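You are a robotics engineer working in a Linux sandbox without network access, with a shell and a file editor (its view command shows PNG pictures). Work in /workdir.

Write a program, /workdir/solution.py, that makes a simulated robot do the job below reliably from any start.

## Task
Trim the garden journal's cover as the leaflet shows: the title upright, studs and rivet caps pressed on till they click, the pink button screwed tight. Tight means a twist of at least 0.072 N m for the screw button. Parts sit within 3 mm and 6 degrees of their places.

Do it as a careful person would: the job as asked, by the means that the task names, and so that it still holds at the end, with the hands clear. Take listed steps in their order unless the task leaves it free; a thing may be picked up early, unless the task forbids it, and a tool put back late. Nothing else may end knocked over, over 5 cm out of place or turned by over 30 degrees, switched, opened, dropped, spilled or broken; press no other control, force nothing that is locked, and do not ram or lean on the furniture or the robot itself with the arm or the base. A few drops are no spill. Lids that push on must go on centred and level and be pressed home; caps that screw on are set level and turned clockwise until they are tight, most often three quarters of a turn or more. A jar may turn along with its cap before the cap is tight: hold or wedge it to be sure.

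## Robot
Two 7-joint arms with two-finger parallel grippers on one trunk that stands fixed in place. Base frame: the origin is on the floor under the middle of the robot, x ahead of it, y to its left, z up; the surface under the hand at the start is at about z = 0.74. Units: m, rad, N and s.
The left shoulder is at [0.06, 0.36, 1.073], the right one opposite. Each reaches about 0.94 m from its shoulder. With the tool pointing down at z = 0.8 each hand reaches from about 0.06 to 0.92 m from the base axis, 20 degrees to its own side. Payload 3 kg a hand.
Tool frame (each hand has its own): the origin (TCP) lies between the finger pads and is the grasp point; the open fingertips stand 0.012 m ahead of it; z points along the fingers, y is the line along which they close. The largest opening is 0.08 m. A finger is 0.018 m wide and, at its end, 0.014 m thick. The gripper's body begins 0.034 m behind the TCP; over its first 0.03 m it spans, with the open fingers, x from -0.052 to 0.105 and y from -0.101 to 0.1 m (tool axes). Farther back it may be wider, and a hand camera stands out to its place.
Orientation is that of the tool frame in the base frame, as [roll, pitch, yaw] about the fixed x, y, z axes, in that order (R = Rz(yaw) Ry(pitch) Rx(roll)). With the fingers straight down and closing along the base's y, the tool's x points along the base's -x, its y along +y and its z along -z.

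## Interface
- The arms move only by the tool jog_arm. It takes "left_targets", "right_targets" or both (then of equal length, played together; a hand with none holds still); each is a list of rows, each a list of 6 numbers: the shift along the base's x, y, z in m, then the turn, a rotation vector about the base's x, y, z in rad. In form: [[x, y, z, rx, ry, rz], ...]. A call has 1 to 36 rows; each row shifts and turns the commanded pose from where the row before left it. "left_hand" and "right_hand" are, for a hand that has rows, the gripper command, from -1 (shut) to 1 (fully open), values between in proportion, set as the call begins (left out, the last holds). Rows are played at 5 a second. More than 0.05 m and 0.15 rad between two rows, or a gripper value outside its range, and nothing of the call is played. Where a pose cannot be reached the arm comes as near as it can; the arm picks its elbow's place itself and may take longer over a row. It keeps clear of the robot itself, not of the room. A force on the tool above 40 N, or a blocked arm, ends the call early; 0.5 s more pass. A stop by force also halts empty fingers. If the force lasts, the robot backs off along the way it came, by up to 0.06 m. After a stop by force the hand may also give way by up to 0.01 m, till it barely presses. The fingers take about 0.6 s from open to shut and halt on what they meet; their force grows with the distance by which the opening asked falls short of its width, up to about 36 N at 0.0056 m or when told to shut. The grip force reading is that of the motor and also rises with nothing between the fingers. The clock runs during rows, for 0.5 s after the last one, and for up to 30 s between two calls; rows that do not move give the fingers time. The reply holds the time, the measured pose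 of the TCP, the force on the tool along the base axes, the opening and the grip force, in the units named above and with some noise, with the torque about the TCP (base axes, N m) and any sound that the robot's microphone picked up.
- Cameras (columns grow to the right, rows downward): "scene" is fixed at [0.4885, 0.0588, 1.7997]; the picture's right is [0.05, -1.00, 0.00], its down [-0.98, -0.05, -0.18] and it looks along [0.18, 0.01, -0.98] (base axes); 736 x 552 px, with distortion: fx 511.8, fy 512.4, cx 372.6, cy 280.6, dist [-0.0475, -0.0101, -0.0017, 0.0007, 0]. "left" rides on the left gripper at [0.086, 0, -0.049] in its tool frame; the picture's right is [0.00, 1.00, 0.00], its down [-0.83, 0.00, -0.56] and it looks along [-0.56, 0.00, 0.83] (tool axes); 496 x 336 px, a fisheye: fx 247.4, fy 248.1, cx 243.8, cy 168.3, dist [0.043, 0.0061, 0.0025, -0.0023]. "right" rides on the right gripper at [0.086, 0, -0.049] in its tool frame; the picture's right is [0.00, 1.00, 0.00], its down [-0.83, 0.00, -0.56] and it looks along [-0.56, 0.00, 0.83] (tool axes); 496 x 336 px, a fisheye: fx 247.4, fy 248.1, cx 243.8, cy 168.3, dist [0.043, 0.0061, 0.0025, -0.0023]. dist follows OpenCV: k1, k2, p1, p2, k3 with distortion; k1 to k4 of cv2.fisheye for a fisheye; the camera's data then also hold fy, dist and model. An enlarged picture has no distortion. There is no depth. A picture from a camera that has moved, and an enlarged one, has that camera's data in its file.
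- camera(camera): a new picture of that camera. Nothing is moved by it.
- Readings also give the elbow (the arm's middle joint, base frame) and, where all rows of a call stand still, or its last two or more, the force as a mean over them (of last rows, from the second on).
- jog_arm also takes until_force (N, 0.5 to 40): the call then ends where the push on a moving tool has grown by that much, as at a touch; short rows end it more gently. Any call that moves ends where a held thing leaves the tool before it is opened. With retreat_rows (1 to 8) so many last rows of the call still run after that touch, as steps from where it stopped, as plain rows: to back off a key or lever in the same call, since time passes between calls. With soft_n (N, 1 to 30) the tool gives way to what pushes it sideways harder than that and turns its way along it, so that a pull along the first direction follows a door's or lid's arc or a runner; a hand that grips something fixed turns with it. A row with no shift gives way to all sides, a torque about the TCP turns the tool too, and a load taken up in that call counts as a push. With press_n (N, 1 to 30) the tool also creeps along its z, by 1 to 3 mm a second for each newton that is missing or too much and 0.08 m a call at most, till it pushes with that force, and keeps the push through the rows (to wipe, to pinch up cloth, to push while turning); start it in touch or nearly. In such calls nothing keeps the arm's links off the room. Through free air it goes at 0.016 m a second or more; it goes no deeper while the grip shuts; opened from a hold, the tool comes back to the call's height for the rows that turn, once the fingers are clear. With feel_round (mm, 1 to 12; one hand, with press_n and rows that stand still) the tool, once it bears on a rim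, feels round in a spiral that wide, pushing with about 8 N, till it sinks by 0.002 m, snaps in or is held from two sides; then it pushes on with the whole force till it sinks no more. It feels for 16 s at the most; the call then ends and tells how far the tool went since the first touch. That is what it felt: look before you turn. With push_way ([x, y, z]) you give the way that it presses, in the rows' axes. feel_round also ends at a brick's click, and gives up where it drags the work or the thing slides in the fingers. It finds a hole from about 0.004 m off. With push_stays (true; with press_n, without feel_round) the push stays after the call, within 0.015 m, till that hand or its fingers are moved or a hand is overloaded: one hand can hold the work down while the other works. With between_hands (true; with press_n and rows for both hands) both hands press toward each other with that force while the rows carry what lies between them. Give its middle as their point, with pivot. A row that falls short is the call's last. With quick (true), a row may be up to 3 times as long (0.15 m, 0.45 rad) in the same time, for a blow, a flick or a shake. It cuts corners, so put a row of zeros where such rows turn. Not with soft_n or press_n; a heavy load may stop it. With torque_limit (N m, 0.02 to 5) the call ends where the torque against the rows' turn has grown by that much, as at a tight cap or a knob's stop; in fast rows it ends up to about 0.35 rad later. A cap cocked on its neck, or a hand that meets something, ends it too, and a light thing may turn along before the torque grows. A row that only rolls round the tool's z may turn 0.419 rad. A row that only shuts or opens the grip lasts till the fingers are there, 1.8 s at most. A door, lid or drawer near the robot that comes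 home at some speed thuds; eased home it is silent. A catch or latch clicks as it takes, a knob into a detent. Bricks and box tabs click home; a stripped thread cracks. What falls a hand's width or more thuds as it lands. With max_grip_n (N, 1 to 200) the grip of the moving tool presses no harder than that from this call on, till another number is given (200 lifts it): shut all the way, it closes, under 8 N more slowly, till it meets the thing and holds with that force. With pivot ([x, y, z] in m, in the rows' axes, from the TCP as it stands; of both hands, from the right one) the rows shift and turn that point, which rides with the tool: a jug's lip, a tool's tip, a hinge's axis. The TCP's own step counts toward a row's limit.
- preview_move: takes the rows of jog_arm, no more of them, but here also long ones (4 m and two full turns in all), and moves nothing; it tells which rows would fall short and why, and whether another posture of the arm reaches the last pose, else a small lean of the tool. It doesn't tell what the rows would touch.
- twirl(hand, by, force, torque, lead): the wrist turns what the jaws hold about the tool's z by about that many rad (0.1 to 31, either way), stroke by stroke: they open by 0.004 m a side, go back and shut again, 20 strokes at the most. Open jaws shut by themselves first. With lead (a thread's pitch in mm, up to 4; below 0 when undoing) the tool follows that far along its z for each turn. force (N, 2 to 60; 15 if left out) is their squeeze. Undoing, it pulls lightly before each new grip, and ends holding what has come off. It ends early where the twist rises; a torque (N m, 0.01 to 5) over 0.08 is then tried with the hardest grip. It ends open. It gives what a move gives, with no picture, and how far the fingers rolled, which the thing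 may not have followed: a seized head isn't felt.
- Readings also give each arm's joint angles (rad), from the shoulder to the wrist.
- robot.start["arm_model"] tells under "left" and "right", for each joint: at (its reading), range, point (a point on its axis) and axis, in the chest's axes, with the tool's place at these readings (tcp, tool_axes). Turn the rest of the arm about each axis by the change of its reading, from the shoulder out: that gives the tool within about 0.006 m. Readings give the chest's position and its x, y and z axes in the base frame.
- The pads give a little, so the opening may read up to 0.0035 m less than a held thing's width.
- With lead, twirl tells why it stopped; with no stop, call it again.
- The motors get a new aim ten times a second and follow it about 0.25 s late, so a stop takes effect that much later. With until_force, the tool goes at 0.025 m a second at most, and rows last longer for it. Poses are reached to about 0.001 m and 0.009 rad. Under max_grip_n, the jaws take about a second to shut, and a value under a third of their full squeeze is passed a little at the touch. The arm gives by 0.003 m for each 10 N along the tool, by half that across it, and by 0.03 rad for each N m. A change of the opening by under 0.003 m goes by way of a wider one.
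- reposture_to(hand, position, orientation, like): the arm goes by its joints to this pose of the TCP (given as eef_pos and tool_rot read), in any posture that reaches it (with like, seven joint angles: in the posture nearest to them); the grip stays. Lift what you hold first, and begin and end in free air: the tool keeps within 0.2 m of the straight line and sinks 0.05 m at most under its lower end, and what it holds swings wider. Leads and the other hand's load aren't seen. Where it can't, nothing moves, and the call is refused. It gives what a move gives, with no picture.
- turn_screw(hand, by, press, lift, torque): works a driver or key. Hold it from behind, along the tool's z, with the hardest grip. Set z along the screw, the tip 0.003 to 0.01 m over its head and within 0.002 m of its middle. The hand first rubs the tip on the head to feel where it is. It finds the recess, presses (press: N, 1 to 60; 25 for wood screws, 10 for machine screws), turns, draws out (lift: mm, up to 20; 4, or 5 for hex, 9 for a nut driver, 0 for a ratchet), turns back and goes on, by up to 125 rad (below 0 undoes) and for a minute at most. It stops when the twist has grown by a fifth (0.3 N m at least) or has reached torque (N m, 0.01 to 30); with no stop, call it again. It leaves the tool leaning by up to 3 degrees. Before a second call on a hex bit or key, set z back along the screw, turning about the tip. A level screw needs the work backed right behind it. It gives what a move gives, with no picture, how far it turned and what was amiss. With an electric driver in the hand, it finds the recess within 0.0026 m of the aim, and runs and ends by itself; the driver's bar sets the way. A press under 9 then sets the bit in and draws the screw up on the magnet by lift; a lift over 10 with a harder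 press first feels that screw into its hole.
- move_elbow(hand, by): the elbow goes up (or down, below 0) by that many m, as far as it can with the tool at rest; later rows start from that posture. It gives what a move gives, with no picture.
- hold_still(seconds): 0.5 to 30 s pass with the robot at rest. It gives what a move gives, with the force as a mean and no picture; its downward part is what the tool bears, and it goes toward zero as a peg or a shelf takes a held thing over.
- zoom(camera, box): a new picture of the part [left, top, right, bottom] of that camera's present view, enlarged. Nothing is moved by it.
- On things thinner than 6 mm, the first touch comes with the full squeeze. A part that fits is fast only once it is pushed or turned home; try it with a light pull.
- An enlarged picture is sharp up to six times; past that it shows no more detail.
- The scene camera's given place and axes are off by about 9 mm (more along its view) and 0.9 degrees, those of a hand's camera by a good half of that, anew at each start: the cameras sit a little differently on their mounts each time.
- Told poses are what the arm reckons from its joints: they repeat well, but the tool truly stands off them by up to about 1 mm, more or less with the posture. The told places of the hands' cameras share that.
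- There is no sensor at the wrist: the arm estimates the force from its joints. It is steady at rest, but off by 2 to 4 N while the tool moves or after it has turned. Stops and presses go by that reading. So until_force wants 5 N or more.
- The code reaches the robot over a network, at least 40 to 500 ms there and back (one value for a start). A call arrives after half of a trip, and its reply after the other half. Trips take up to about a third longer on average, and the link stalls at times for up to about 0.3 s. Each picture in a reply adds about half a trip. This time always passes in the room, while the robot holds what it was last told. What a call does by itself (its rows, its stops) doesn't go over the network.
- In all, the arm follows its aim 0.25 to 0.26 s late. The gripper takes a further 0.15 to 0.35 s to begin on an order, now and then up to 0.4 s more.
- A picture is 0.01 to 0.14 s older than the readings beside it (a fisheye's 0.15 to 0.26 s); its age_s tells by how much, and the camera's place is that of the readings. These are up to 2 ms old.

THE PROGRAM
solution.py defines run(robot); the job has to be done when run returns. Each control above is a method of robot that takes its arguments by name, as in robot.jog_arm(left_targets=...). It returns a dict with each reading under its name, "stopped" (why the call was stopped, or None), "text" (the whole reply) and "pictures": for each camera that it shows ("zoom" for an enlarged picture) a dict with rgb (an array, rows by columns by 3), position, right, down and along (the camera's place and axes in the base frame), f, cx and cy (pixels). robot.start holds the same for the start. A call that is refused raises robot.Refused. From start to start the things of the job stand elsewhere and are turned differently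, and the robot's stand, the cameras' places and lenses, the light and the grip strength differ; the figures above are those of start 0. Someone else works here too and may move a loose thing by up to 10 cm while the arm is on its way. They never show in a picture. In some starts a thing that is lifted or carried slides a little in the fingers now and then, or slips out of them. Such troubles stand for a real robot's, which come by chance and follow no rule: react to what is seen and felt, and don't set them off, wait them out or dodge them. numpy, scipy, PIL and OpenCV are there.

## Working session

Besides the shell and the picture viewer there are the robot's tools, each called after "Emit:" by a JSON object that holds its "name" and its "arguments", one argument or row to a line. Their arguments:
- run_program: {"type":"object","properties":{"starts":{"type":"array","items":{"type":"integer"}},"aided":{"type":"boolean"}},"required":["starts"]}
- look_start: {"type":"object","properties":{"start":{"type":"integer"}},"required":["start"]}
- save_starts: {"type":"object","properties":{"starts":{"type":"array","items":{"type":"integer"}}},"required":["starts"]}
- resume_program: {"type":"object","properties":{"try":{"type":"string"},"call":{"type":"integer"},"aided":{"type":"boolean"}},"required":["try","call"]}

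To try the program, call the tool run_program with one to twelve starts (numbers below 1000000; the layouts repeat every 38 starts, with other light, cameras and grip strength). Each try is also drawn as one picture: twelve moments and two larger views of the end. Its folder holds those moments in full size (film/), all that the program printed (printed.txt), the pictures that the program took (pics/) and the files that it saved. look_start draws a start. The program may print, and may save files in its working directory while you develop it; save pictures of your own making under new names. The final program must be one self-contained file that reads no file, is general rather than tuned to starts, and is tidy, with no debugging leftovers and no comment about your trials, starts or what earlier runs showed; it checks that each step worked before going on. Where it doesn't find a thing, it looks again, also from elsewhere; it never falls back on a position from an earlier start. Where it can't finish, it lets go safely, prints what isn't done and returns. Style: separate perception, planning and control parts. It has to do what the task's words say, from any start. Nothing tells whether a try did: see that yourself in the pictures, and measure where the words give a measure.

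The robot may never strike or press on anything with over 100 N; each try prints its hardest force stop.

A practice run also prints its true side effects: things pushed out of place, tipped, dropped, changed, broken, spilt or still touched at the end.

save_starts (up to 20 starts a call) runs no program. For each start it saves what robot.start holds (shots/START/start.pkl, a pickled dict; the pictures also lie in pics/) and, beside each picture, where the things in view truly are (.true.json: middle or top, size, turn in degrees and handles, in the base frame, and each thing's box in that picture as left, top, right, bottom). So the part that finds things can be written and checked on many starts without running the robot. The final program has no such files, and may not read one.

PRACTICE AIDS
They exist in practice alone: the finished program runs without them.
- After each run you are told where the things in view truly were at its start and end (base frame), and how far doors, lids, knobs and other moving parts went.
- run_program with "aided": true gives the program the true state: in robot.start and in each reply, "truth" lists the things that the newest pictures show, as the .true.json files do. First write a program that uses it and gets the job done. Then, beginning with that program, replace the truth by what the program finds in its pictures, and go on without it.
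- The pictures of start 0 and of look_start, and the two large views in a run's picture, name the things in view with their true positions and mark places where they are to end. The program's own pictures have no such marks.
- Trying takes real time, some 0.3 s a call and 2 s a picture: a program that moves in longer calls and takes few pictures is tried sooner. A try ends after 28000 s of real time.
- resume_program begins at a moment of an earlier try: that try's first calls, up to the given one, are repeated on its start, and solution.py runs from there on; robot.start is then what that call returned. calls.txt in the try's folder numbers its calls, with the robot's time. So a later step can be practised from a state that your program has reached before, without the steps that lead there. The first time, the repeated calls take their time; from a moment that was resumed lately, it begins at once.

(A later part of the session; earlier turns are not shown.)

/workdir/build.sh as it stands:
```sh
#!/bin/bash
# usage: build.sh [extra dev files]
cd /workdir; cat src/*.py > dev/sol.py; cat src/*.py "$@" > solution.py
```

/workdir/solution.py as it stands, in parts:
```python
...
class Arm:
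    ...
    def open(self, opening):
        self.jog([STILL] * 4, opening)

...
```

```bash
cd /workdir; cat src/30_plan.py src/40_control.py
```

```text
# ======================================================================================
# Planning
# ======================================================================================

DOWN = np.diag([-1.0, 1.0, -1.0])                # fingers down, camera on the robot's side
PAD_MIDDLE = np.array([0, 0, 3.5]) * MM
PAD_HALF_WIDTH = 9 * MM
FINGER_GAP = 0.7 * MM                            # the least room under the fingertips
CARRY_HEIGHT = 56 * MM                           # of the TCP above the cover
THREADED = 4.0 * MM                              # a plate is let go at least this far down its post
LEAST_HOLD, FIRM_HOLD = 2 * MM, 3 * MM           # of a part's flank: to lift it, and to press it on
RUN_UP = 5 * MM                                  # a push starts this far from the knob
RELAY_COST = 5.0                                 # costs are such that 1 is like 10 degrees of lean
EASY, HARD = 3.5, 8.5                            # the costs of a grip that can wait, and of one that barely works


@lru_cache(maxsize=8192)
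def tool_axes(yaw, lean=0.0, roll=0.0):
    """A positive lean, about the line of closing, raises the camera."""
    return turn(yaw * UP) @ DOWN @ Rotation.from_euler("YX", [lean, roll]).as_matrix()


def tilt_of(axes):
    """The level rotation vector that takes a downward tool to the tool's direction."""
    return unit(np.array([axes[1, 2], -axes[0, 2], 0])) * np.arccos(np.clip(-axes[2, 2], -1, 1))


@lru_cache(maxsize=64)
def hand_points(narrowest, widest):
    """Points (tool frame) of the fingers as they sweep between two openings, and of the rest of the hand."""
    def filled(step, *spans):
        return box_corners(*(np.linspace(a, b, 1 + int(np.ceil(abs(b - a) / step))) for a, b in spans)) * MM

    inner, outer = narrowest / MM / 2, widest / MM / 2
    finger = np.r_[filled(4.5, (-9, 9), (inner, outer + 14.5), (-5, 12)),
                   filled(6, (-10, 10), (inner + 14, outer + 21), (-14, -20)),
                   filled(6, (-11, 11), (inner + 14, outer + 26), (-22, -28))]
    body = np.r_[filled(8, (-15, 15), (-102, 102), (-34.5, -34.5)), filled(8, (-20, 20), (-102, 102), (-40, -40)),
                 filled(8, (-24, 24), (-102, 102), (-55, -55)), filled(8, (-52, -30), (-16, 16), (-45.5, -80)),
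                 filled(10, (30, 88), (-15, 15), (-47, -57)), filled(12, (75, 110), (-15, 15), (-61, -82)),
                 filled(16, (-32, 32), (-102, 102), (-80, -112)),
                 np.concatenate([lifted(circle(52, corners=20), z) for z in range(-250, -100, 20)]) * MM]
    return np.r_[finger, finger * [1, -1, 1]], body


def headroom(tool, relief, *openings):
    """How far the hand could sink before it meets the relief, with the fingers anywhere between these openings."""
    fingers, body = map(tool.outward, hand_points(round(min(openings), 3), round(max(openings), 3)))
    return min(np.min(fingers[:, 2] - relief.under(fingers, relief.near)),
               np.min(body[:, 2] - relief.under(body, relief.wide)))


class Reach:
    """Which poses one arm's tool can take, and how comfortably."""
    FULL_STRETCH = 0.7175                        # from shoulder to wrist
    WRIST_TO_TOOL, WRIST_OFFSET = 0.207, 0.088
    TWIST_RANGE = 2.75                           # of the last joint, either way
    CROSSING = 0.24                              # how far the hand may go to the other arm's side

    def __init__(self, shoulder):
        self.shoulder = np.array(shoulder)
        self.side = np.sign(shoulder[1])

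    def heading(self, point):
        return float(np.arctan2(point[1] - self.shoulder[1], point[0] - self.shoulder[0]))

    def may_get_to(self, point):
        return flat_distance(point, self.shoulder) < 0.92 and self.side * point[1] > -self.CROSSING

    def easy_yaw(self, point):
        """The tool's yaw with the last joint in the middle of its range."""
        return self.heading(point) - 0.79 * self.side

    def yaw(self, tool):
        """The tool's yaw, within half a turn of the easy one."""
        raw = Pose(tool.at, turn(-tilt_of(tool.axes)) @ tool.axes @ DOWN).yaw
        return self.easy_yaw(tool.at) + wrap(raw - self.easy_yaw(tool.at))

    def stretch(self, tool):
        way = tool.at - self.WRIST_TO_TOOL * tool.axes[:, 2] - self.shoulder
        along = way @ tool.axes[:, 2]
        return float(np.hypot(along, np.sqrt(way @ way - along ** 2) - self.WRIST_OFFSET))

    def cost(self, tool):
        """0 for an easy pose, more for an awkward one, infinite for one that the arm cannot take."""
        stretch = self.stretch(tool)
        if not 0.26 < stretch < self.FULL_STRETCH or self.side * tool.at[1] < -self.CROSSING:
            return np.inf
        twist = abs(self.yaw(tool) - self.easy_yaw(tool.at))
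        if twist > self.TWIST_RANGE:
            return np.inf
        return max(0, stretch - 0.69) / 0.015 + 0.1 * twist ** 2 + 3 * max(0, -self.side * tool.at[1])

    def drawn_in(self, tool, relief, opening=FULL_OPENING):
        """The nearest pose toward the shoulder, or above it, that is within reach and in free air."""
        inward = unit((self.shoulder - tool.at) * [1, 1, 0])
        for _ in range(100):
            if self.stretch(tool) > self.FULL_STRETCH:
                tool = tool.moved(4 * MM * inward)
            elif headroom(tool, relief, opening) < 12 * MM:
                tool = tool.moved(3 * MM * (inward + UP))
            else:
                break
        return tool

    def path(self, start, goal, relief, opening):
        """Poses from one pose in free air to another, with the last joint kept in its range."""
        ends = np.array([[*pose.at, *tilt_of(pose.axes), self.yaw(pose)] for pose in (start, goal)])
        change = ends[1] - ends[0]
        count = int(max(np.linalg.norm(change[:3]) / 0.035, np.linalg.norm(change[3:]) / 0.13)) + 1
        return [self.drawn_in(Pose(way[:3], turn(way[3:6]) @ tool_axes(way[6])), relief, opening)
                for way in np.linspace(*ends, count + 1)[1:-1]] + [goal]


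# ---------------------------------------------------------------- where to look from

def viewpoint(reach, mount, point, relief, yaw, lean, distance):
    """A tool pose with the camera aimed at a point, as nearly as the arm's reach and the relief allow."""
    axes = tool_axes(yaw, lean)
    return reach.drawn_in(Pose(point - axes @ mount.outward(distance * UP), axes), relief)


def close_viewpoints(reach, mount, point, relief, yaw, height):
    """Tool poses at about a height, and near a yaw, that see a point freely from different sides."""
    sights = []
    for lean, swing in product((0, 20 * DEG, 35 * DEG), (0, 50, -50, 100, -100, 150, -150, 200, -200, 250, -250)):
        if abs(yaw + swing * DEG - reach.easy_yaw(point)) > reach.TWIST_RANGE - 0.1:
            continue
        axes = tool_axes(yaw + swing * DEG, lean)
        distance = (point[2] - height - axes[2] @ mount.at) / (axes[2] @ mount.axes[:, 2])
        tool = viewpoint(reach, mount, point, relief, yaw + swing * DEG, lean, max(distance, 0.15))
        eye = tool @ mount
        sight = unit(point - eye.at)
        if (sight @ eye.axes[:, 2] > np.cos(18 * DEG) and not relief.hides(point - 8 * MM * UP, eye.at)
                and all(sight @ other < np.cos(18 * DEG) for other in sights)):
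            sights.append(sight)
            yield tool


# ---------------------------------------------------------------- how to grip and where to let go

@dataclass
class Grip:
    """A pose at which one arm's fingers close on a part, or open from it."""
    reach: Reach
    cost: float
    tool: Pose
    opening: float


def cheapest(grips):
    return min((grip for grip in grips if grip and grip.cost < np.inf), key=lambda grip: grip.cost, default=None)


def grip_frame(part):
    """The part's pose; for a round one turned about its axis so that y is level and x points downhill."""
    if part.kind.symmetry:
        return part.pose
    if part.pose.tilt < 6 * DEG and part.kind.is_knob:
        return Pose.level(part.middle - part.kind.middle)
    axis = part.pose.axes[:, 2]
    return Pose(part.pose.at, turn(np.arctan2(axis[1], axis[0]) * UP) @ turn([0, part.pose.tilt, 0]))


def spins(kind):
    """The turns about its axis that leave a part the same."""
    return np.arange(0, 2 * np.pi - DEG, kind.symmetry or 10 * DEG)


def hold_on(kind, held):
    """How much of a held part's flank the pads cover."""
    return FINGERTIP - held.outward(kind.waist)[2] + kind.waist[2]


@lru_cache(maxsize=None)
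def ways_to_grip(kind):
    """Cost, yaw, lean and roll against the part, and the part's place across and between the pads; cheapest first.

    A knob that stands off the middle is swept there by the closing fingers, which lengthens the reach.
    """
    yaws = (0, 180) if kind.symmetry > 4 else (0,)
    leans = {*range(-180, 180, 5), *np.arange(2.5, 25, 5)}
    farthest = (FULL_OPENING - kind.width) / MM / 2 - 3
    rolls, sweeps = ((0,), np.linspace(-farthest, farthest, 5)) if kind.is_knob else ((0, -4, 4), (0,))
    return sorted((max(lean / 10, -lean / 8) + abs(roll) / 3 + abs(across) / 10 + 2 * bool(sweep) + abs(sweep) / 30,
                   yaw * DEG, lean * DEG, roll * DEG, across * MM, sweep * MM)
                  for yaw, lean, roll, across, sweep in product(yaws, leans, rolls, (0, -4, 4), sweeps))


def grip_at(reach, part, relief, axes, across, sweep):
    """The grip with these tool axes that goes as deep as is useful and as the relief allows, or None."""
    kind = part.kind
    waist = part.pose.outward(kind.waist)
    depth = kind.waist[2] - 2.3 * MM if kind.is_knob and part.pose.tilt < 1 else 6.5 * MM
    deepest = Pose(waist - axes @ [across, sweep, FINGERTIP - depth], axes)
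    if axes[2, 2] > -np.cos(51 * DEG) or abs(axes[2, 1]) > 0.35 or reach.stretch(deepest) > 0.722:
        return None
    ground_error = relief.under(waist) - part.corners[:, 2].min()
    ground_error *= abs(ground_error) < 3 * MM
    options = []
    for play, gap, crowding in ((14 * MM, 2.3 * MM, 0), (14 * MM, 0.5 * MM, 1), (6 * MM, 2.3 * MM, 1), (6 * MM, 0.5 * MM, 2)):
        opening = min(kind.width + play + 2 * abs(sweep), FULL_OPENING)
        tool = deepest.moved(max(0, gap - ground_error - headroom(deepest, relief, kind.width, opening)) * UP)
        hold = hold_on(kind, tool.inverse() @ part.pose)
        if hold > LEAST_HOLD:
            options.append(Grip(reach, reach.cost(tool) + crowding + max(0, 5.5 - hold / MM) ** 2 / 3, tool, opening))
    return cheapest(options)


def release(reach, kind, tool, relief, fall):
    """Letting go at a tool pose, or as little above it as the relief allows if that is less than `fall`."""
    cost = reach.cost(tool)
    if cost == np.inf:
        return None
    options = []
    for play, crowding in ((10 * MM, 0), (5 * MM, 0.7)):
        short = max(0, FINGER_GAP - headroom(tool, relief, kind.width, kind.width + play))
        if short <= fall:
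            options.append(Grip(reach, cost + crowding + 0.2 * short / MM, tool.moved(short * UP), kind.width + play))
    return cheapest(options)


def placing(reach, place, held, journal, relief, slack=0.0, near=None):
    """How to put a held part in its place, or at most `slack` short of it. Of equal ways, the nearest to a pose."""
    kind = place.kind
    fall = (0 if kind.is_knob else place.rise - THREADED) + slack
    options = []
    for spin in spins(kind):
        tool = journal @ place.pose @ Pose.level(np.zeros(3), spin) @ held.inverse()
        option = release(reach, kind, tool, relief, fall) if tool.axes[2, 2] < -np.cos(31 * DEG) else None
        if option and near:
            option.cost += abs(reach.yaw(tool) - reach.yaw(near)) / (30 * DEG)
        options.append(option)
    return cheapest(options)


def hand_over(reach, point, relief, opening):
    """The most upright pose with the middle between the fingertips at a point."""
    options = []
    for yaw, lean in product(range(0, 360, 10), range(0, 21, 4)):
        axes = tool_axes(yaw * DEG, lean * DEG)
        tool = Pose(point - FINGERTIP * axes[:, 2], axes)
        if reach.cost(tool) < np.inf and headroom(tool, relief, opening) > MM:
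            options.append(Grip(reach, reach.cost(tool) + lean, tool, opening))
    return cheapest(options)


def best_grip(reaches, part, places, scene, dearest=np.inf):
    """The grip, by either arm, that brings a part to one of the places most easily, directly or by way of the table."""
    kind, best = part.kind, None
    relief, *reliefs = (scene.relief(pick=part, place=place) for place in (None, *places))
    reaches = [reach for reach in reaches if reach.may_get_to(part.middle)]
    for (cost, yaw, lean, roll, across, sweep), reach in product(ways_to_grip(kind), reaches):
        if cost >= dearest:
            break
        if abs(abs(lean) - part.pose.tilt) > 50 * DEG:
            continue
        grip = cheapest(grip_at(reach, part, relief, part.pose.axes @ tool_axes(yaw + spin, lean, roll), across, sweep)
                        for spin in spins(kind))
        if not grip or cost + grip.cost >= dearest:
            continue
        if places:
            held = grip.tool.inverse() @ part.pose
            firm = not kind.is_knob or hold_on(kind, held) > FIRM_HOLD + 0.5 * MM
            direct = firm and cheapest(placing(reach, place, held, scene.journal, at_place)
                                       for place, at_place in zip(places, reliefs))
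            cost += direct.cost if direct else RELAY_COST
        if cost + grip.cost < dearest:
            best = replace(grip, cost=cost + grip.cost)
            dearest = best.cost
    return best


def free_spots(scene, kind, near):
    """Spots on the bare table that both arms reach, the roomiest and nearest first."""
    relief = scene.relief()
    room = relief.room_over(scene.table)
    spots = level_grid((0.42, -0.16), (0.67, 0.17), scene.table, 0.02).reshape(-1, 3)
    spare = np.minimum(relief.under(spots, room) - kind.shape.radius, 75 * MM)
    return spots[np.argsort(np.linalg.norm(spots - near, axis=1) + np.abs(spots[:, 1]) - 10 * spare)]


def setting_down(reach, kind, held, spot_on_table, relief, yaw):
    """How to put a held part on the table as nearly upright, and as near to a yaw, as the hand can."""
    options = []
    for tool_yaw, lean in product(range(0, 360, 20), np.arange(-35, 51, 2.5)):
        turned = Pose(np.zeros(3), tool_axes(tool_yaw * DEG, lean * DEG))
        part = Thing(kind, turned @ held)
        tool = turned.moved(spot_on_table - [*part.middle[:2], part.corners[:, 2].min()])
        option = release(reach, kind, tool, relief, 12 * MM)
        if option:
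            tilt = part.pose.tilt / DEG
            option.cost += (tilt if tilt < 45 else 45 + abs(tilt - 90)) + (2 * abs(wrap(part.pose.yaw - yaw, kind.symmetry or 1e-6)))
        options.append(option)
    return cheapest(options)


# ---------------------------------------------------------------- pushing a knob into reach

def pusher_grip(reaches, frame, relief):
    """A slanting grip on one end of the label frame, which makes it stand out like a long finger."""
    ends = [frame.pose @ Pose.level(FRAME.waist, spin) for spin in spins(FRAME)]
    for lean in (55, 50, 45):
        slanting = Pose(np.array([36 * MM, 0, 0]), tool_axes(0, lean * DEG)) @ Pose.level([4 * MM, 0, -6 * MM])
        grip = cheapest(release(reach, FRAME, end @ slanting, relief, 8 * MM) for reach in reaches for end in ends)
        if grip:
            return grip
    return None


def stroke(reach, held, knob, slide, relief):
    """The tool pose at which the side of the held frame's tip meets a knob, to take it along by `slide`; or None."""
    way = unit(slide)
    outline = held.outward(np.concatenate([lifted(FRAME.shape.rim, z) for z in (0, FRAME.shape.height)]))
    options = []
    for side, lean, roll in product((1, -1), range(-5, 31, 5), (0, 8, 16)):
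        axes = turn(roll * DEG * np.cross(UP, way)) @ tool_axes(np.arctan2(way[1], way[0]) + side * np.pi / 2, lean * DEG)
        points = outline @ axes.T
        tip = points[points[:, 2] < points[:, 2].min() + 6 * MM]
        contact = tip[tip @ way > np.max(tip @ way) - 1.5 * MM].mean(axis=0)
        tool = Pose(knob.pose.at - knob.kind.shape.radius * way - [*contact[:2], tip[:, 2].min()], axes)
        along = [tool.moved(shift) for shift in np.linspace(-RUN_UP * way, slide, 4)]
        cost = max(reach.cost(pose) for pose in along)
        if cost < np.inf:
            swept = np.concatenate([pose.outward(outline) for pose in along])
            rise = max(np.max(relief.under(swept) - swept[:, 2]) + MM,
                       3 * MM - min(headroom(pose, relief, FRAME.width) for pose in along))
            if rise < knob.kind.waist[2]:
                options.append(Grip(reach, cost + roll / 16 + rise / MM, tool.moved(rise * UP), FRAME.width))
    return cheapest(options)


def push_route(reaches, reach, held, knob, scene):
    """The spots by which the fewest short strokes take a knob to where it can be gripped; empty if there are none."""
    relief = scene.relief(pick=knob)
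    room = relief.room_over(scene.table)
    least_room = min(knob.kind.shape.radius + MM, relief.under(knob.middle, room))
    others = replace(scene, things=[thing for thing in scene.things if thing is not knob])
    routes, visited = [(knob, [])], set()
    for here, route in routes:
        for slide in lifted(circle(25 * MM, corners=24), 0):
            there = replace(knob, pose=here.pose.moved(slide))
            cell = tuple(np.round(there.middle / (12 * MM)))
            if (cell not in visited and relief.under(np.linspace(here.middle, there.middle), room).min() >= least_room
                    and stroke(reach, held, here, slide, relief)):
                visited.add(cell)
                routes.append((there, route + [there.pose.at]))
                if best_grip(reaches, there, [], others, HARD - 1.5):
                    return routes[-1][1]
    return []


# ======================================================================================
# Control
# ======================================================================================

STILL = [0.0] * 6
TOUCH = 7.0                                      # N: the push that ends a guarded move


class Setback(Exception):
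    """A step did not go as planned."""


class Arm:
    """One arm with its gripper and camera."""

    def __init__(self, robot, side):
        self.robot, self.side = robot, side
        self.clicked = False
        self.take(robot.start)
        self.camera = Camera(robot.start["pictures"][side], self.tool)
        chest = Pose(np.array(robot.start["chest position"]), np.transpose(robot.start["chest axes"]))
        self.reach = Reach(chest.outward(robot.start["arm_model"][side]["point"][0]))

    def take(self, reply):
        """Keep the readings of a reply, and whether a part was last heard to click on or to pop off."""
        if f"{self.side}_eef_pos" in reply:
            self.tool = Pose(np.array(reply[f"{self.side}_eef_pos"]),
                             Rotation.from_euler("xyz", reply[f"{self.side}_tool_rot"]).as_matrix())
            self.opening = reply[f"{self.side}_opening"]
        heard = " ".join(line for line in (reply.get("text") or "").splitlines() if line.startswith("heard"))
        for sound in re.findall("snap|click|pop", heard):
            self.clicked = sound != "pop"
        return reply

    def jog(self, rows, opening=None, **options):
        """Play rows. Returns why the motion ended early, or None."""
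        if opening is not None:
            options[f"{self.side}_hand"] = float(np.clip(2 * opening / FULL_OPENING - 1, -1, 1))
        for first in range(0, len(rows), 36):
            options[f"{self.side}_targets"] = [[float(value) for value in row] for row in rows[first:first + 36]]
            stopped = self.take(self.robot.jog_arm(**options))["stopped"]
            if stopped:
                return stopped
        return None

    def follow(self, poses, stride=45 * MM, **options):
        """Go through the poses in straight lines and come to rest. The arm's aim moves in whole mm."""
        rows, last = [], self.tool
        for pose in poses:
            shift, rotation = np.round(pose.at - last.at, 3), turn_between(last.axes, pose.axes)
            count = int(max(np.linalg.norm(shift) / stride, np.linalg.norm(rotation) / 0.145)) + 1
            rows += [np.r_[shift, rotation] / count] * count
            last = last.moved(shift, rotation)
        return self.jog(rows + [STILL] * 2, **options)

    def move(self, *poses, **options):
        """Go through free air."""
        stopped = self.follow(poses, **options)
        if stopped:
            raise Setback(stopped)

    def settle(self, goal):
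        """Go to a nearby pose as exactly as the arm can."""
        for _ in range(3):
            if (np.abs(goal.at - self.tool.at).max() < 0.6 * MM
                    and np.linalg.norm(turn_between(self.tool.axes, goal.axes)) < 0.6 * DEG):
                return
            self.move(goal, stride=15 * MM)
        if np.linalg.norm(goal.at - self.tool.at) > 2 * MM:
            raise Setback("the arm does not reach the pose")

    def feel_to(self, height, stride=3 * MM):
        """Go straight up or down to a height, or till the tool twice meets something. Returns the way left."""
        for _ in range(2):
            if not self.follow([self.tool.moved((height - self.tool.at[2]) * UP)], stride, until_force=TOUCH):
                break
        return abs(self.tool.at[2] - height)

    def press(self, force, **options):
        """Push straight down."""
        return self.jog([STILL] * 8, press_n=force, push_way=[0, 0, -1], **options)

    def open(self, opening):
        self.jog([STILL] * 4, opening)

    def twirl(self, angle, torque):
        """Turn what stands between the fingers as a screw. Returns whether it reached the torque."""
        reply = self.take(self.robot.twirl(hand=self.side, by=angle, torque=torque, lead=float(np.copysign(0.7, angle))))
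        return "rose to the torque" in (reply["stopped"] or "")

    def holds(self, kind):
        return abs(self.opening - (kind.width - MM)) < 3 * MM

    def look(self, point=None, radius=np.inf, load=()):
        """A view of what lies within a radius of a point, or the widest view that there is."""
        target = self.camera.mount.outward(UP) if point is None else self.tool.inward(point)
        box = self.camera.box_round(target, max(0.17, np.arctan2(radius, np.linalg.norm(target - self.camera.mount.at))))
        reply = self.take(self.robot.zoom(camera=self.side, box=box))
        return View(reply["pictures"]["zoom"], self.camera, self.tool, self.opening, load)
```

```bash
cd /workdir; cat src/50_job.py; cat dev/trace.py dev/sm.py dev/rp.py
```

```text
# ======================================================================================
# The job
# ======================================================================================

TRIES_PER_PART = 8
PRESS = 20.0                                     # N, on caps and studs
TIGHT = 0.11                                     # N m, with a margin over the 0.072 that is asked for


class Job:
    def __init__(self, robot):
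        self.robot = robot
        self.arms = [Arm(robot, "left"), Arm(robot, "right")]
        self.reaches = {arm.reach: arm for arm in self.arms}
        self.arm = None                          # the arm at work; the other one is parked
        self.scene = None
        self.journals = {}                       # the journal's pose as each arm reckons it
        self.load = None                         # the part in the hand, with its pose in the tool frame

    # ------------------------------------------------------------ getting about

    def relief(self):
        return self.scene.relief() if self.scene else Relief(TABLE_GUESS)

    @property
    def carry_height(self):
        return (self.scene.table if self.scene else TABLE_GUESS) + COVER_HEIGHT + CARRY_HEIGHT

    def above(self, tool):
        """The pose raised so far that the hand and its load clear everything on the table."""
        lowest = tool.outward(self.load.corners)[:, 2].min() + 20 * MM if self.load else np.inf
        return tool.moved(max(0, self.carry_height - min(tool.at[2], lowest)) * UP)

    def travel(self, goal, opening=None):
        """Rise to the carrying height and go through free air to a pose, or to that height above it."""
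        arm, start = self.arm, self.above(self.arm.tool)
        path = arm.reach.path(start, self.above(goal), self.relief(), max(opening or 0, arm.opening))
        if opening is not None and start.at[2] > arm.tool.at[2] + 5 * MM:
            arm.move(start)
        arm.move(start, *path, opening=opening)

    def park(self):
        self.travel(Pose(self.arm.reach.shoulder + [0.32, 0.17 * self.arm.reach.side, -0.05], DOWN))

    def use(self, arm):
        if self.arm not in (arm, None):
            self.park()
        self.arm = arm
        if arm in self.journals:
            self.scene.journal = self.journals[arm]

    def overlook(self, point, swing=0.0, distance=0.33):
        """A wide view from well above a point."""
        arm = self.arm
        self.travel(viewpoint(arm.reach, arm.camera.mount, np.array(point), self.relief(),
                              arm.reach.heading(point) + swing * arm.reach.side, 0.4, distance), FULL_OPENING)
        return arm.look()

    def close_views(self, thing, yaw):
        """Go to one viewpoint of a thing after another."""
        arm = self.arm
        for tool in islice(close_viewpoints(arm.reach, arm.camera.mount, thing.corners.mean(axis=0),
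                                            self.scene.relief(pick=thing), yaw, self.carry_height), 3):
            self.travel(tool, FULL_OPENING)
            yield

    def look_at(self, thing):
        middle = (thing.corners.min(axis=0) + thing.corners.max(axis=0)) / 2
        return self.arm.look(middle, np.linalg.norm(thing.corners - middle, axis=1).max() + 12 * MM)

    # ------------------------------------------------------------ learning the table

    def survey(self):
        """Look over the table with both hands, calibrate their cameras and find everything."""
        views = []
        self.use(self.arms[1])
        for arm in self.arms:
            self.use(arm)
            side = arm.reach.side
            overviews = [self.overlook((x, 0.05 + side * y, TABLE_GUESS)) for x, y in ((0.55, 0.26), (0.76, 0.28), (0.72, 0))]
            arm.camera.table_tones = np.median(np.concatenate([view.tones[view.clear > 0] for view in overviews]), axis=0)
            views += overviews + self.calibrate(overviews)
        self.scene.leaflet = find_leaflet(views, self.scene.table)
        for kind in (*HOLDERS, *PLATES, *KNOBS):
            self.scene.scan(views, kind)

    def calibrate(self, overviews):
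        """Calibrate the working arm's camera. Returns the views of the journal that it took for that."""
        arm = self.arm
        for attempt in range(4):
            journal = self.scene.journal if self.journals else find_journal(overviews, TABLE_GUESS)
            if journal is None:
                overviews = [self.overlook((0.6 + 0.05 * attempt, y, TABLE_GUESS), -0.4 * attempt) for y in (0.3, 0.1, -0.1)]
                continue
            self.scene = Scene(journal, find_leaflet(overviews, TABLE_GUESS))
            views = []
            for swing, lean in ((-2.3, 0.3), (-1.2, 0.0), (1.1, 0.0), (0.0, 0.1)):
                yaw = arm.reach.heading(journal.at) + (swing + 0.15 * attempt) * arm.reach.side
                self.travel(viewpoint(arm.reach, arm.camera.mount, journal.at, self.relief(), yaw, lean, 0.21), FULL_OPENING)
                views.append(arm.look(journal.outward(COVER_MIDDLE), 0.12))
            self.travel(arm.tool.moved([-0.15, 0.03 * attempt * arm.reach.side, 0]), 30 * MM)
            journal = calibrate(arm.look(arm.tool.outward(PAD_MIDDLE), 36 * MM), views, journal)
            if journal:
                self.journals[arm] = self.scene.journal = journal
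                return views
        raise Setback(f"the {arm.side} camera does not find the journal's posts")

    def search(self, kind, near):
        """Look for a missing part, first where it was last known and then all over the table."""
        scene = self.scene
        spots = sorted(level_grid((0.45, -0.4), (0.86, 0.51), scene.table, 0.2).reshape(-1, 3),
                       key=lambda point: flat_distance(point, near))
        near = np.array([*np.clip(near[:2], (0.45, -0.5), (0.86, 0.5)), scene.table])
        for point, swing in [(near, 0), (near, -2.4), *product(spots, [0]), *product(spots, [-2.4])]:
            if self.arm.reach.side * point[1] < -0.1:
                self.use(next(arm for arm in self.arms if arm is not self.arm))
            view = self.overlook(point, swing, 0.27)
            for other in (*HOLDERS, *KNOBS):
                scene.scan([view], other)
            scene.scan([view], kind, (0, PEG_SHOULDER - 4 * MM, COVER_HEIGHT + 4 * MM))
            if not scene.lacks(kind):
                return

    def find(self, kind):
        """The loose parts of a kind; any that are missing are looked for."""
        if self.scene.lacks(kind):
            self.search(kind, self.arm.tool.at)
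        if not self.scene.all_of(kind):
            raise Setback(f"no {kind.name} is to be found")
        return self.scene.all_of(kind)

    def examine(self, part, yaw):
        """Look at a loose part closely and return it as it is now."""
        scene, kind = self.scene, part.kind
        views = []
        for _ in self.close_views(part, yaw):
            if not views:
                wide = self.arm.look()
                for other in set(KNOBS) - {kind}:
                    scene.scan([wide], other)
                scene.forget(part)
                height = part.middle[2] - kind.middle[2] - scene.table
                part = nearest(scene.scan([wide], kind, [height]), part.middle, kind.shape.radius + 15 * MM) or part
            views.append(self.look_at(part))
            found = measure(views, part) if len(views) > 1 else None
            if found:
                found.pose = grip_frame(found)
                scene.note(found)
                return found
        scene.forget(part)
        raise Setback(f"the {kind.name} is not where it was seen")

    def go_to_grip(self, part, plan):
        """Bring the better arm to a part and look closely. Returns the part and the grip that `plan` gives for it."""
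        grip = plan(part)
        for _ in range(2):
            if grip is None:
                break
            self.use(self.reaches[grip.reach])
            part = self.examine(part, grip.reach.yaw(grip.tool))
            grip = plan(part)
            if grip and grip.reach is self.arm.reach:
                break
        if grip is None:
            raise Setback(f"no hand can grip the {part.kind.name}")
        self.use(self.reaches[grip.reach])
        return part, grip

    # ------------------------------------------------------------ handling a part

    def pick(self, part, grip):
        arm, kind = self.arm, part.kind
        self.travel(grip.tool, grip.opening)
        arm.settle(grip.tool.moved((np.ptp(part.corners[:, 2]) + 14 * MM) * UP))
        spare = hold_on(kind, grip.tool.inverse() @ part.pose) - FIRM_HOLD
        beyond = 3 * MM if abs(spare) < MM else 0       # a shallow grip goes on down to the touch
        if arm.feel_to(grip.tool.at[2] - beyond, 5 * MM) > beyond + max(spare, 1.5 * MM):
            raise Setback("the hand met something beside the part")
        arm.open(0)
        held = arm.tool.inverse() @ part.pose
        if not arm.holds(kind) or arm.feel_to(arm.tool.at[2] + 14 * MM, 4 * MM) > 4 * MM or not arm.holds(kind):
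            self.let_go(grip.opening)
            raise Setback("the part did not come up with the fingers")
        self.load = Thing(kind, held.moved([0, -held.outward(kind.waist)[1], 0]))
        self.scene.forget(part)

    def let_go(self, opening):
        self.arm.open(opening)
        self.load = None
        self.arm.move(self.arm.tool.moved(15 * MM * UP), self.above(self.arm.tool), stride=15 * MM)

    def check_load(self):
        """Measure how the part lies in the fingers now."""
        arm, kind = self.arm, self.load.kind
        if not arm.holds(kind):
            raise Setback("the part has left the fingers")
        held = measure_in_hand(self.look_at(Thing(kind, arm.tool @ self.load.pose)), kind, self.load.pose)
        if held is None:
            raise Setback("the part does not lie in the fingers as it should")
        return held

    def set_down(self):
        """Put the held part on a free spot of the table, to be gripped anew."""
        arm, scene, kind = self.arm, self.scene, self.load.kind
        relief = scene.relief()
        plans = (setting_down(arm.reach, kind, self.load.pose, point, relief, scene.journal.yaw - np.pi / 2)
                 for point in free_spots(scene, kind, arm.tool.at)[::4])
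        plan = next(filter(None, plans), None)
        if plan is None:
            raise Setback("there is no room to put the part down")
        self.travel(plan.tool)
        arm.move(plan.tool.moved(25 * MM * UP), stride=25 * MM)
        if arm.feel_to(plan.tool.at[2], 5 * MM) > 7 * MM:
            raise Setback("something stands where the part was to be put down")
        scene.note(Thing(kind, Pose.level([*arm.tool.outward(self.load.middle)[:2], scene.table],
                                          (arm.tool @ self.load.pose).yaw)))
        self.let_go(plan.opening)

    def line_up(self, place, plan, relief):
        """Bring the held part exactly over its posts. Returns the final plan and the part's pose in the hand."""
        arm, scene = self.arm, self.scene
        self.travel(plan.tool)
        view = arm.look(load=[self.load.corners])
        self.journals[arm] = scene.journal = refine_journal(view, scene.journal, scene.bare_posts, 4 * MM,
                                                            np.array([1.5 * MM, 1.5 * MM, 0.15 * MM, 0.3 * DEG]))[0]
        held = self.load.pose
        for measured in range(5):
            plan = placing(arm.reach, place, held, scene.journal, relief, 2 * MM, plan.tool)
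            if plan is None:
                raise Setback("the part cannot be fitted as it lies in the fingers")
            lowest = Thing(place.kind, plan.tool @ held).corners[:, 2].min()
            over = plan.tool.moved((scene.journal.at[2] + place.seat + place.rise + 5 * MM - lowest) * UP)
            shift, rotation = over.at - arm.tool.at, turn_between(arm.tool.axes, over.axes)
            if np.linalg.norm(rotation) > 12 * DEG:
                self.travel(over)
            arm.settle(over)
            if measured and np.linalg.norm(shift) < 2 * MM and np.linalg.norm(rotation) < 2 * DEG:
                return plan, held
            held = self.check_load()
        raise Setback("the part keeps shifting in the fingers")

    def height_over_seat(self, place, held):
        return (self.arm.tool @ held).at[2] - self.scene.journal.at[2] - place.seat

    def thread_on(self, place, plan, held):
        """Lower the held part over its posts, feeling round for them if it catches on their tips."""
        arm = self.arm
        if arm.feel_to(plan.tool.at[2]) > 1.2 * MM and self.height_over_seat(place, held) > place.rise - 2.5 * MM:
            arm.press(10, feel_round=3)
            if not arm.clicked and self.height_over_seat(place, self.check_load()) > place.rise - 2 * MM:
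                raise Setback("the part does not go onto its post")

    def put_on(self, places):
        """Put the held part on one of the places and return that, or put it down for another grip."""
        arm, scene, kind = self.arm, self.scene, self.load.kind
        reliefs = {place: scene.relief(place=place) for place in places}
        plans = {place: placing(arm.reach, place, self.load.pose, scene.journal, reliefs[place], slack=MM)
                 for place in places}
        if not any(plans.values()) or (kind.is_knob and hold_on(kind, self.load.pose) < FIRM_HOLD):
            return self.set_down()
        place = min((place for place in places if plans[place]), key=lambda place: plans[place].cost)
        plan, held = self.line_up(place, plans[place], reliefs[place])
        self.thread_on(place, plan, held)
        if kind in (CAP, STUD):
            arm.press(PRESS)
            if not arm.clicked:
                arm.press(1.25 * PRESS, feel_round=2)
        self.let_go(plan.opening)
        return place

    # ------------------------------------------------------------ making a part fast

    def over_knob(self, place, height, opening):
        """A nearly upright hand with its fingertips at a height over a knob that sits in its place."""
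        arm, seat = self.arm, (self.scene.journal @ place.pose).at
        plan = hand_over(arm.reach, seat + height * UP, self.scene.relief(pick=None, place=place), opening)
        if plan is None:
            raise Setback("the hand cannot get over the part")
        self.travel(plan.tool, opening)
        arm.settle(plan.tool.moved(8 * MM * UP))
        return arm.feel_to(plan.tool.at[2])

    def press_from_above(self, place):
        self.over_knob(place, place.kind.shape.height, 0)
        self.arm.press(1.25 * PRESS)
        self.let_go(0)

    def screw_tight(self, place, afresh):
        """Turn the button till the twist is there; `afresh` first undoes it, in case that it sits askew."""
        arm, opening = self.arm, BUTTON.width + 12 * MM
        if self.over_knob(place, 3 * MM, opening) > 3 * MM:
            raise Setback("the fingers do not get round the button")
        if afresh:
            arm.twirl(-3 * np.pi, 2 * TIGHT)
        tight = any(arm.twirl(4 * np.pi, TIGHT) and arm.twirl(1.0, TIGHT) for _ in range(6))
        self.let_go(opening)
        if not tight:
            raise Setback("the button does not come tight")

    def sits_home(self, place):
        """Look whether a part sits in its place, all the way down."""
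        expected, views = Thing(place.kind, self.scene.journal @ place.pose), []
        for _ in self.close_views(expected, self.arm.reach.yaw(self.arm.tool)):
            views.append(self.look_at(expected))
            found = measure(views, expected) if len(views) > 1 else None
            if found and self.scene.is_on(found, place, 2 * MM):
                return True
        return False

    def make_fast(self, place):
        """Finish the work on a part that has been put on its place, and check it."""
        kind = place.kind
        if kind is BUTTON:
            for afresh in (False, True):
                self.screw_tight(place, afresh)
                if self.sits_home(place):
                    return
        elif kind.is_knob:
            if not self.arm.clicked:
                self.press_from_above(place)
            if self.arm.clicked or self.sits_home(place):
                return
        elif self.sits_home(place):
            return
        raise Setback("the part does not sit in its place")

    # ------------------------------------------------------------ the course of the job

    def push_to(self, knob, goal):
        """Push a knob to a spot with the held frame. Returns the knob as it is afterwards."""
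        arm, scene, slide = self.arm, self.scene, (goal - knob.pose.at) * [1, 1, 0]
        plan = stroke(arm.reach, self.load.pose, knob, slide, scene.relief(pick=knob))
        if plan is None:
            return knob
        run_up = RUN_UP * unit(slide)
        self.travel(plan.tool.moved(-run_up))
        arm.settle(plan.tool.moved(20 * MM * UP - run_up))
        if arm.feel_to(plan.tool.at[2], 5 * MM) < 3 * MM:
            arm.follow([arm.tool.moved(run_up + slide)], 4 * MM, until_force=TOUCH)
        arm.move(arm.tool.moved(-run_up), self.above(arm.tool.moved(-slide)), stride=15 * MM)
        scene.forget(knob)
        seen = scene.scan([arm.look(load=[self.load.corners])], knob.kind)
        knob = nearest(seen, goal, 40 * MM) or replace(knob, pose=knob.pose.moved(slide))
        scene.note(knob)
        return knob

    def push_into_reach(self, knob):
        """Push a knob that no hand can grip to where one can, with the label frame as a long finger."""
        scene = self.scene
        self.pick(*self.go_to_grip(self.find(FRAME)[0],
                                   lambda frame: pusher_grip(self.reaches, frame, scene.relief(pick=frame))))
        for _ in range(5):
            for goal in push_route(self.reaches, self.arm.reach, self.load.pose, knob, scene):
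                knob = self.push_to(knob, goal)
                if flat_distance(knob.middle, goal) > 8 * MM:
                    break
            if best_grip(self.reaches, knob, [], scene, HARD):
                break
        self.set_down()

    def bring_nearer(self):
        """Move one knob that will be awkward to grip later. Returns whether there is none left."""
        scene = self.scene
        trimmed = replace(scene, fitted=[place for stage in STAGES for place in stage])
        awkward = [knob for knob in scene.all_of(*KNOBS) if not best_grip(self.reaches, knob, [], trimmed, EASY)]
        if not awkward:
            return True
        grips = {knob: best_grip(self.reaches, knob, [], scene) for knob in awkward}
        knob = min(awkward, key=lambda knob: grips[knob].cost if grips[knob] else np.inf)
        if grips[knob]:
            self.pick(*self.go_to_grip(knob, lambda part: best_grip(self.reaches, part, [], scene)))
            self.set_down()
        else:
            self.use(min(self.arms, key=lambda arm: flat_distance(arm.reach.shoulder, knob.middle)))
            self.push_into_reach(self.examine(knob, self.arm.reach.heading(knob.middle)))
        return False

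    def fit_next(self, stage):
        """Take one part of a stage a step nearer to its place. Returns whether the stage is done."""
        scene = self.scene
        places = [place for place in stage if place not in scene.fitted]
        plan = partial(best_grip, self.reaches, places=places, scene=scene)
        parts = sorted(self.find(stage[0].kind), key=lambda part: (part.middle[2] < scene.journal.at[2], part.middle[1]))
        part, grip = self.go_to_grip(next(filter(plan, parts), parts[0]), plan)
        self.arm.clicked = False
        place = next((place for place in places if scene.is_on(part, place, place.play)), None)
        if place is None:
            self.pick(part, grip)
            place = self.put_on(places)
        if place:
            scene.forget(part)
            try:
                self.make_fast(place)
            except Setback:
                scene.note(Thing(place.kind, scene.journal @ place.pose))
                raise
            scene.fitted.append(place)
        return all(place in scene.fitted for place in stage)

    def recover(self):
        """After a setback: get the hand clear, look at what lies under it, and empty it."""
        arm = self.arm
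        arm.jog([STILL] * 3)
        if self.load and arm.opening < 3 * MM:
            self.load = None
        arm.feel_to(self.above(arm.tool).at[2], 5 * MM)
        view = arm.look(load=[self.load.corners] if self.load else [])
        for kind in (*HOLDERS, *KNOBS):
            self.scene.scan([view], kind)
        if self.load:
            self.set_down()

    def persist(self, step, tries):
        """Repeat a step till it is done, recovering from each setback. Returns whether it got done."""
        set_back = False
        for _ in range(tries):
            try:
                if set_back or self.load:
                    self.recover()
                set_back = False
                if step():
                    return True
            except (Setback, self.robot.Refused) as setback:
                print(f"Setback: {setback}.")
                set_back = True
        return False

    def stand_clear(self):
        """Put down whatever the hand still holds and take it away."""
        if not self.persist(lambda: not self.load, 3):
            self.arm.feel_to(self.scene.table, 5 * MM)
            self.let_go(self.arm.opening + 10 * MM)
        self.park()

    def work(self):
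        self.survey()
        self.persist(self.bring_nearer, 2 * TRIES_PER_PART)
        for stage in STAGES:
            if not self.persist(partial(self.fit_next, stage), TRIES_PER_PART * len(stage)):
                return

    def run(self):
        for part_of_job in (self.work, self.stand_clear):
            try:
                part_of_job()
            except (Setback, self.robot.Refused) as setback:
                print(f"Stopped: {setback}.")
        fitted = self.scene.fitted if self.scene else []
        missing = [place.name for stage in STAGES for place in stage if place not in fitted]
        print("Not done: " + "; ".join(missing) if missing else "The cover is trimmed.")


def run(robot):
    Job(robot).run()


# ---- dev tracing
import pickle, time, sys, traceback
_T=open('trace.txt','w',buffering=1); _LOG=[]; _ST={'clock':0,'n':0,'truth':[]}
np.set_printoptions(precision=1,suppress=True,linewidth=220)
def _f(x):
    if isinstance(x,Pose): return f"P{x.at*1e3} y{x.yaw/DEG:.1f} t{x.tilt/DEG:.1f}"
    if isinstance(x,Thing): return f"<{x.kind.name.split()[-1]} {_f(x.pose)} s{x.score:.2f}>"
    if isinstance(x,Fit): return f"<fit {_f(x.pose)} s{x.support:.2f} v{x.in_view:.2f}>"
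    if isinstance(x,Grip): return f"<grip c{x.cost:.1f} {_f(x.tool)} o{x.opening*1e3:.0f}>"
    if isinstance(x,(Kind,Place)): return x.name
    if isinstance(x,Arm): return x.side
    if isinstance(x,(list,tuple)): return '['+' '.join(filter(None,map(_f,x)))+']'
    if isinstance(x,(bool,np.bool_,str)) or x is None: return str(x)[:90]
    if isinstance(x,(float,int,np.floating)): return f"{x:.4g}"
    return ''
def _say(*a): print(f"{_ST['n']:3d} {_ST['clock']:5.0f}",*a,file=_T)
def _wrap(owner,name,args=False,pre=False):
    get=(lambda:owner[name]) if isinstance(owner,dict) else (lambda:getattr(owner,name)); fn=get()
    def w(*a,**k):
        if pre: _say('>',name,_f(a[-1:] if name=='pick' else a))
        r=fn(*a,**k)
        if name=='refine_journal':
            if a[3]<.01: _say('  journal',_f(r[0]),len(r[1]))
        elif name=='best_grip': pass
        elif name=='sits_home' and r: pass
        elif not pre: _say(' ',name,_f(a) if args else '',k or '','->',_f(r),(f"@{a[0].tool.at*1e3} F{_ST.get(a[0].side)}" if isinstance(a[0],Arm) else ''),_near(r,a))
        return r
    owner.__setitem__(name,w) if isinstance(owner,dict) else setattr(owner,name,w)
def _near(r,a):
    if isinstance(r,Pose) and isinstance(a[0],View) and isinstance(a[1],Kind): r=Thing(a[1],a[0].tool@r)
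    if not isinstance(r,Thing): return ''
    c=[t for t in _ST['truth'] if t['name']==r.kind.name]
    if not c: return ''
    m=r.pose.outward(r.kind.middle+[0.0254*(r.kind is KEY),0,0]); t=min(c,key=lambda t:np.linalg.norm(t['centre']-m))
    return f"ERR {(m-t['centre'])*1e3} yaw {wrap(r.pose.yaw-t['yaw']*DEG,r.kind.symmetry or 1e-6)/DEG:.1f} tilt {r.pose.tilt/DEG:.0f}/{t['tilt']}"
class _Robot:
    def __init__(s,r): s.r=r; s.start=r.start; s.Refused=r.Refused; _LOG.append(('start',{},r.start))
    def __getattr__(s,n):
        def call(**k):
            if 'HOOK' in globals(): HOOK(s,n,k)
            r=getattr(s.r,n)(**k); _ST['n']+=1; _ST['clock']=r.get('clock') or _ST['clock']; _ST['truth']=r.get('truth') or _ST['truth']
            for side in ('left','right'): _ST[side]=r.get(side+'_ft_force',_ST.get(side))
            q=dict(r); q['pictures']={c:{**p,'rgb':cv2.imencode('.png',p['rgb'],[cv2.IMWRITE_PNG_COMPRESSION,1])[1]} for c,p in (r.get('pictures') or {}).items()}
            _LOG.append((n,k,q))
            for l in r['text'].split('\n'):
                if l.startswith(('heard','stopped','fingers rolled','the left tool','the right tool')) or 'reach' in l: _say('      !',l[:130])
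            return r
        return call
for _n in ('measure','measure_in_hand','refine_journal','best_grip','calibrate','find_journal'): _wrap(globals(),_n)
for _n in ('search','pick','set_down','line_up','screw_tight','use','examine','push_into_reach','press_from_above'):
    if hasattr(Job,_n): _wrap(Job,_n,pre=True)
for _n in ('feel_to','press','twirl'): _wrap(Arm,_n,True)
_wrap(Job,'sits_home'); _wrap(Job,'push_to')
_survey=Job.survey
def _s(self):
    _ST['job']=self; _survey(self); _say('things',*map(_f,self.scene.things))
Job.survey=_s
_init=Setback.__init__
def _i(self,*a):
    _say('SETBACK',*a); Exception.__init__(self,*a); _ST['sb']=_ST.get('sb',0)+1
    if _ST['sb']>globals().get('MAXSB',6): raise SystemExit
Setback.__init__=_i
_run=run
def run(robot):
    try: _run(_Robot(robot))
    finally:
        _say('cpu',time.process_time()); pickle.dump(_LOG,open('log.pkl','wb'))
"""summary of traced runs: python3 dev/sm.py 019"""
import sys,glob,re
for d in sorted(glob.glob(f'/workdir/runs/{sys.argv[1]}_*'),key=lambda d:int(d.split('start')[1])):
    try: L=open(d+'/trace.txt').read().splitlines()
    except OSError: print(d,'no trace'); continue
    P=open(d+'/printed.txt').read().strip().splitlines()
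    print('==',d.split('/')[-1],'snaps',sum('snap' in l for l in L),'picks',sum('> pick' in l for l in L),' '.join(L[-1].split()[:4])[:22],'|',P[-1][:70] if P else '')
    for l in L:
        if re.search('SETBACK|> search|> set_down|feel_round|> push|> press_from|heard: (?!snap)|passed its|left the|reach|blocked',l): print('   ',re.sub(' +',' ',l)[:150])
from ld import *
import glob,os
K.update({k.name:k for k in HOLDERS})
class Run:
    """views and truth of a traced run; view(n) is call n"""
    def __init__(s,name):
        s.dir=glob.glob(f'/workdir/runs/{name}')[0]; s.L=pickle.load(open(s.dir+'/log.pkl','rb')); s.start=s.L[0][2]; s.n=0; s.Refused=KeyError
        s.job=Job(s); f=s.dir+'/cal.pkl'
        if not os.path.exists(f):
            s.job.survey(); pickle.dump(([(a.camera.mount.at,a.camera.mount.axes,a.camera.table_tones,s.job.journals[a].at,s.job.journals[a].axes) for a in s.job.arms],s.job.scene.leaflet),open(f,'wb'))
        c,leaf=pickle.load(open(f,'rb'))
        for a,x in zip(s.job.arms,c): a.camera.mount=Pose(*x[:2]); a.camera.table_tones=x[2]; s.job.journals[a]=Pose(*x[3:5])
        s.scene=Scene(s.job.journals[s.job.arms[0]],leaf); s.arms={a.side:a for a in s.job.arms}
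    def reply(s,n):
        r=dict(s.L[n][2]); r['pictures']={c:{**p,'rgb':cv2.imdecode(p['rgb'],1)} for c,p in r['pictures'].items()}; return r
    def __getattr__(s,name):
        def call(**k):
            s.n+=1; assert s.L[s.n][0]==name,(s.n,name); return s.reply(s.n)
        return call
    def zooms(s,a=0,b=99999): return [n for n in range(a,min(b+1,len(s.L))) if s.L[n][0]=='zoom']
    def view(s,n):
        a=s.arms[s.L[n][1]['camera']]; a.take(next(s.L[m][2] for m in range(n,-1,-1) if 'left_eef_pos' in s.L[m][2])); r=s.reply(n); v=View(r['pictures']['zoom'],a.camera,a.tool,a.opening); v.truth=r.get('truth'); v.n=n; return v
def show(ims,cols=4,scale=.6): mont([i.rgb if isinstance(i,View) else i for i in ims],'/workdir/v/a.png',cols,scale)
```

```bash
cd /workdir; ./build.sh dev/trace.py; python3 -c "import ast;ast.parse(open('solution.py').read())"; df -h . | tail -1; du -sh runs
```

```text
/dev/vda        252G  3.0G   79G   4% /
1.6G	runs
```

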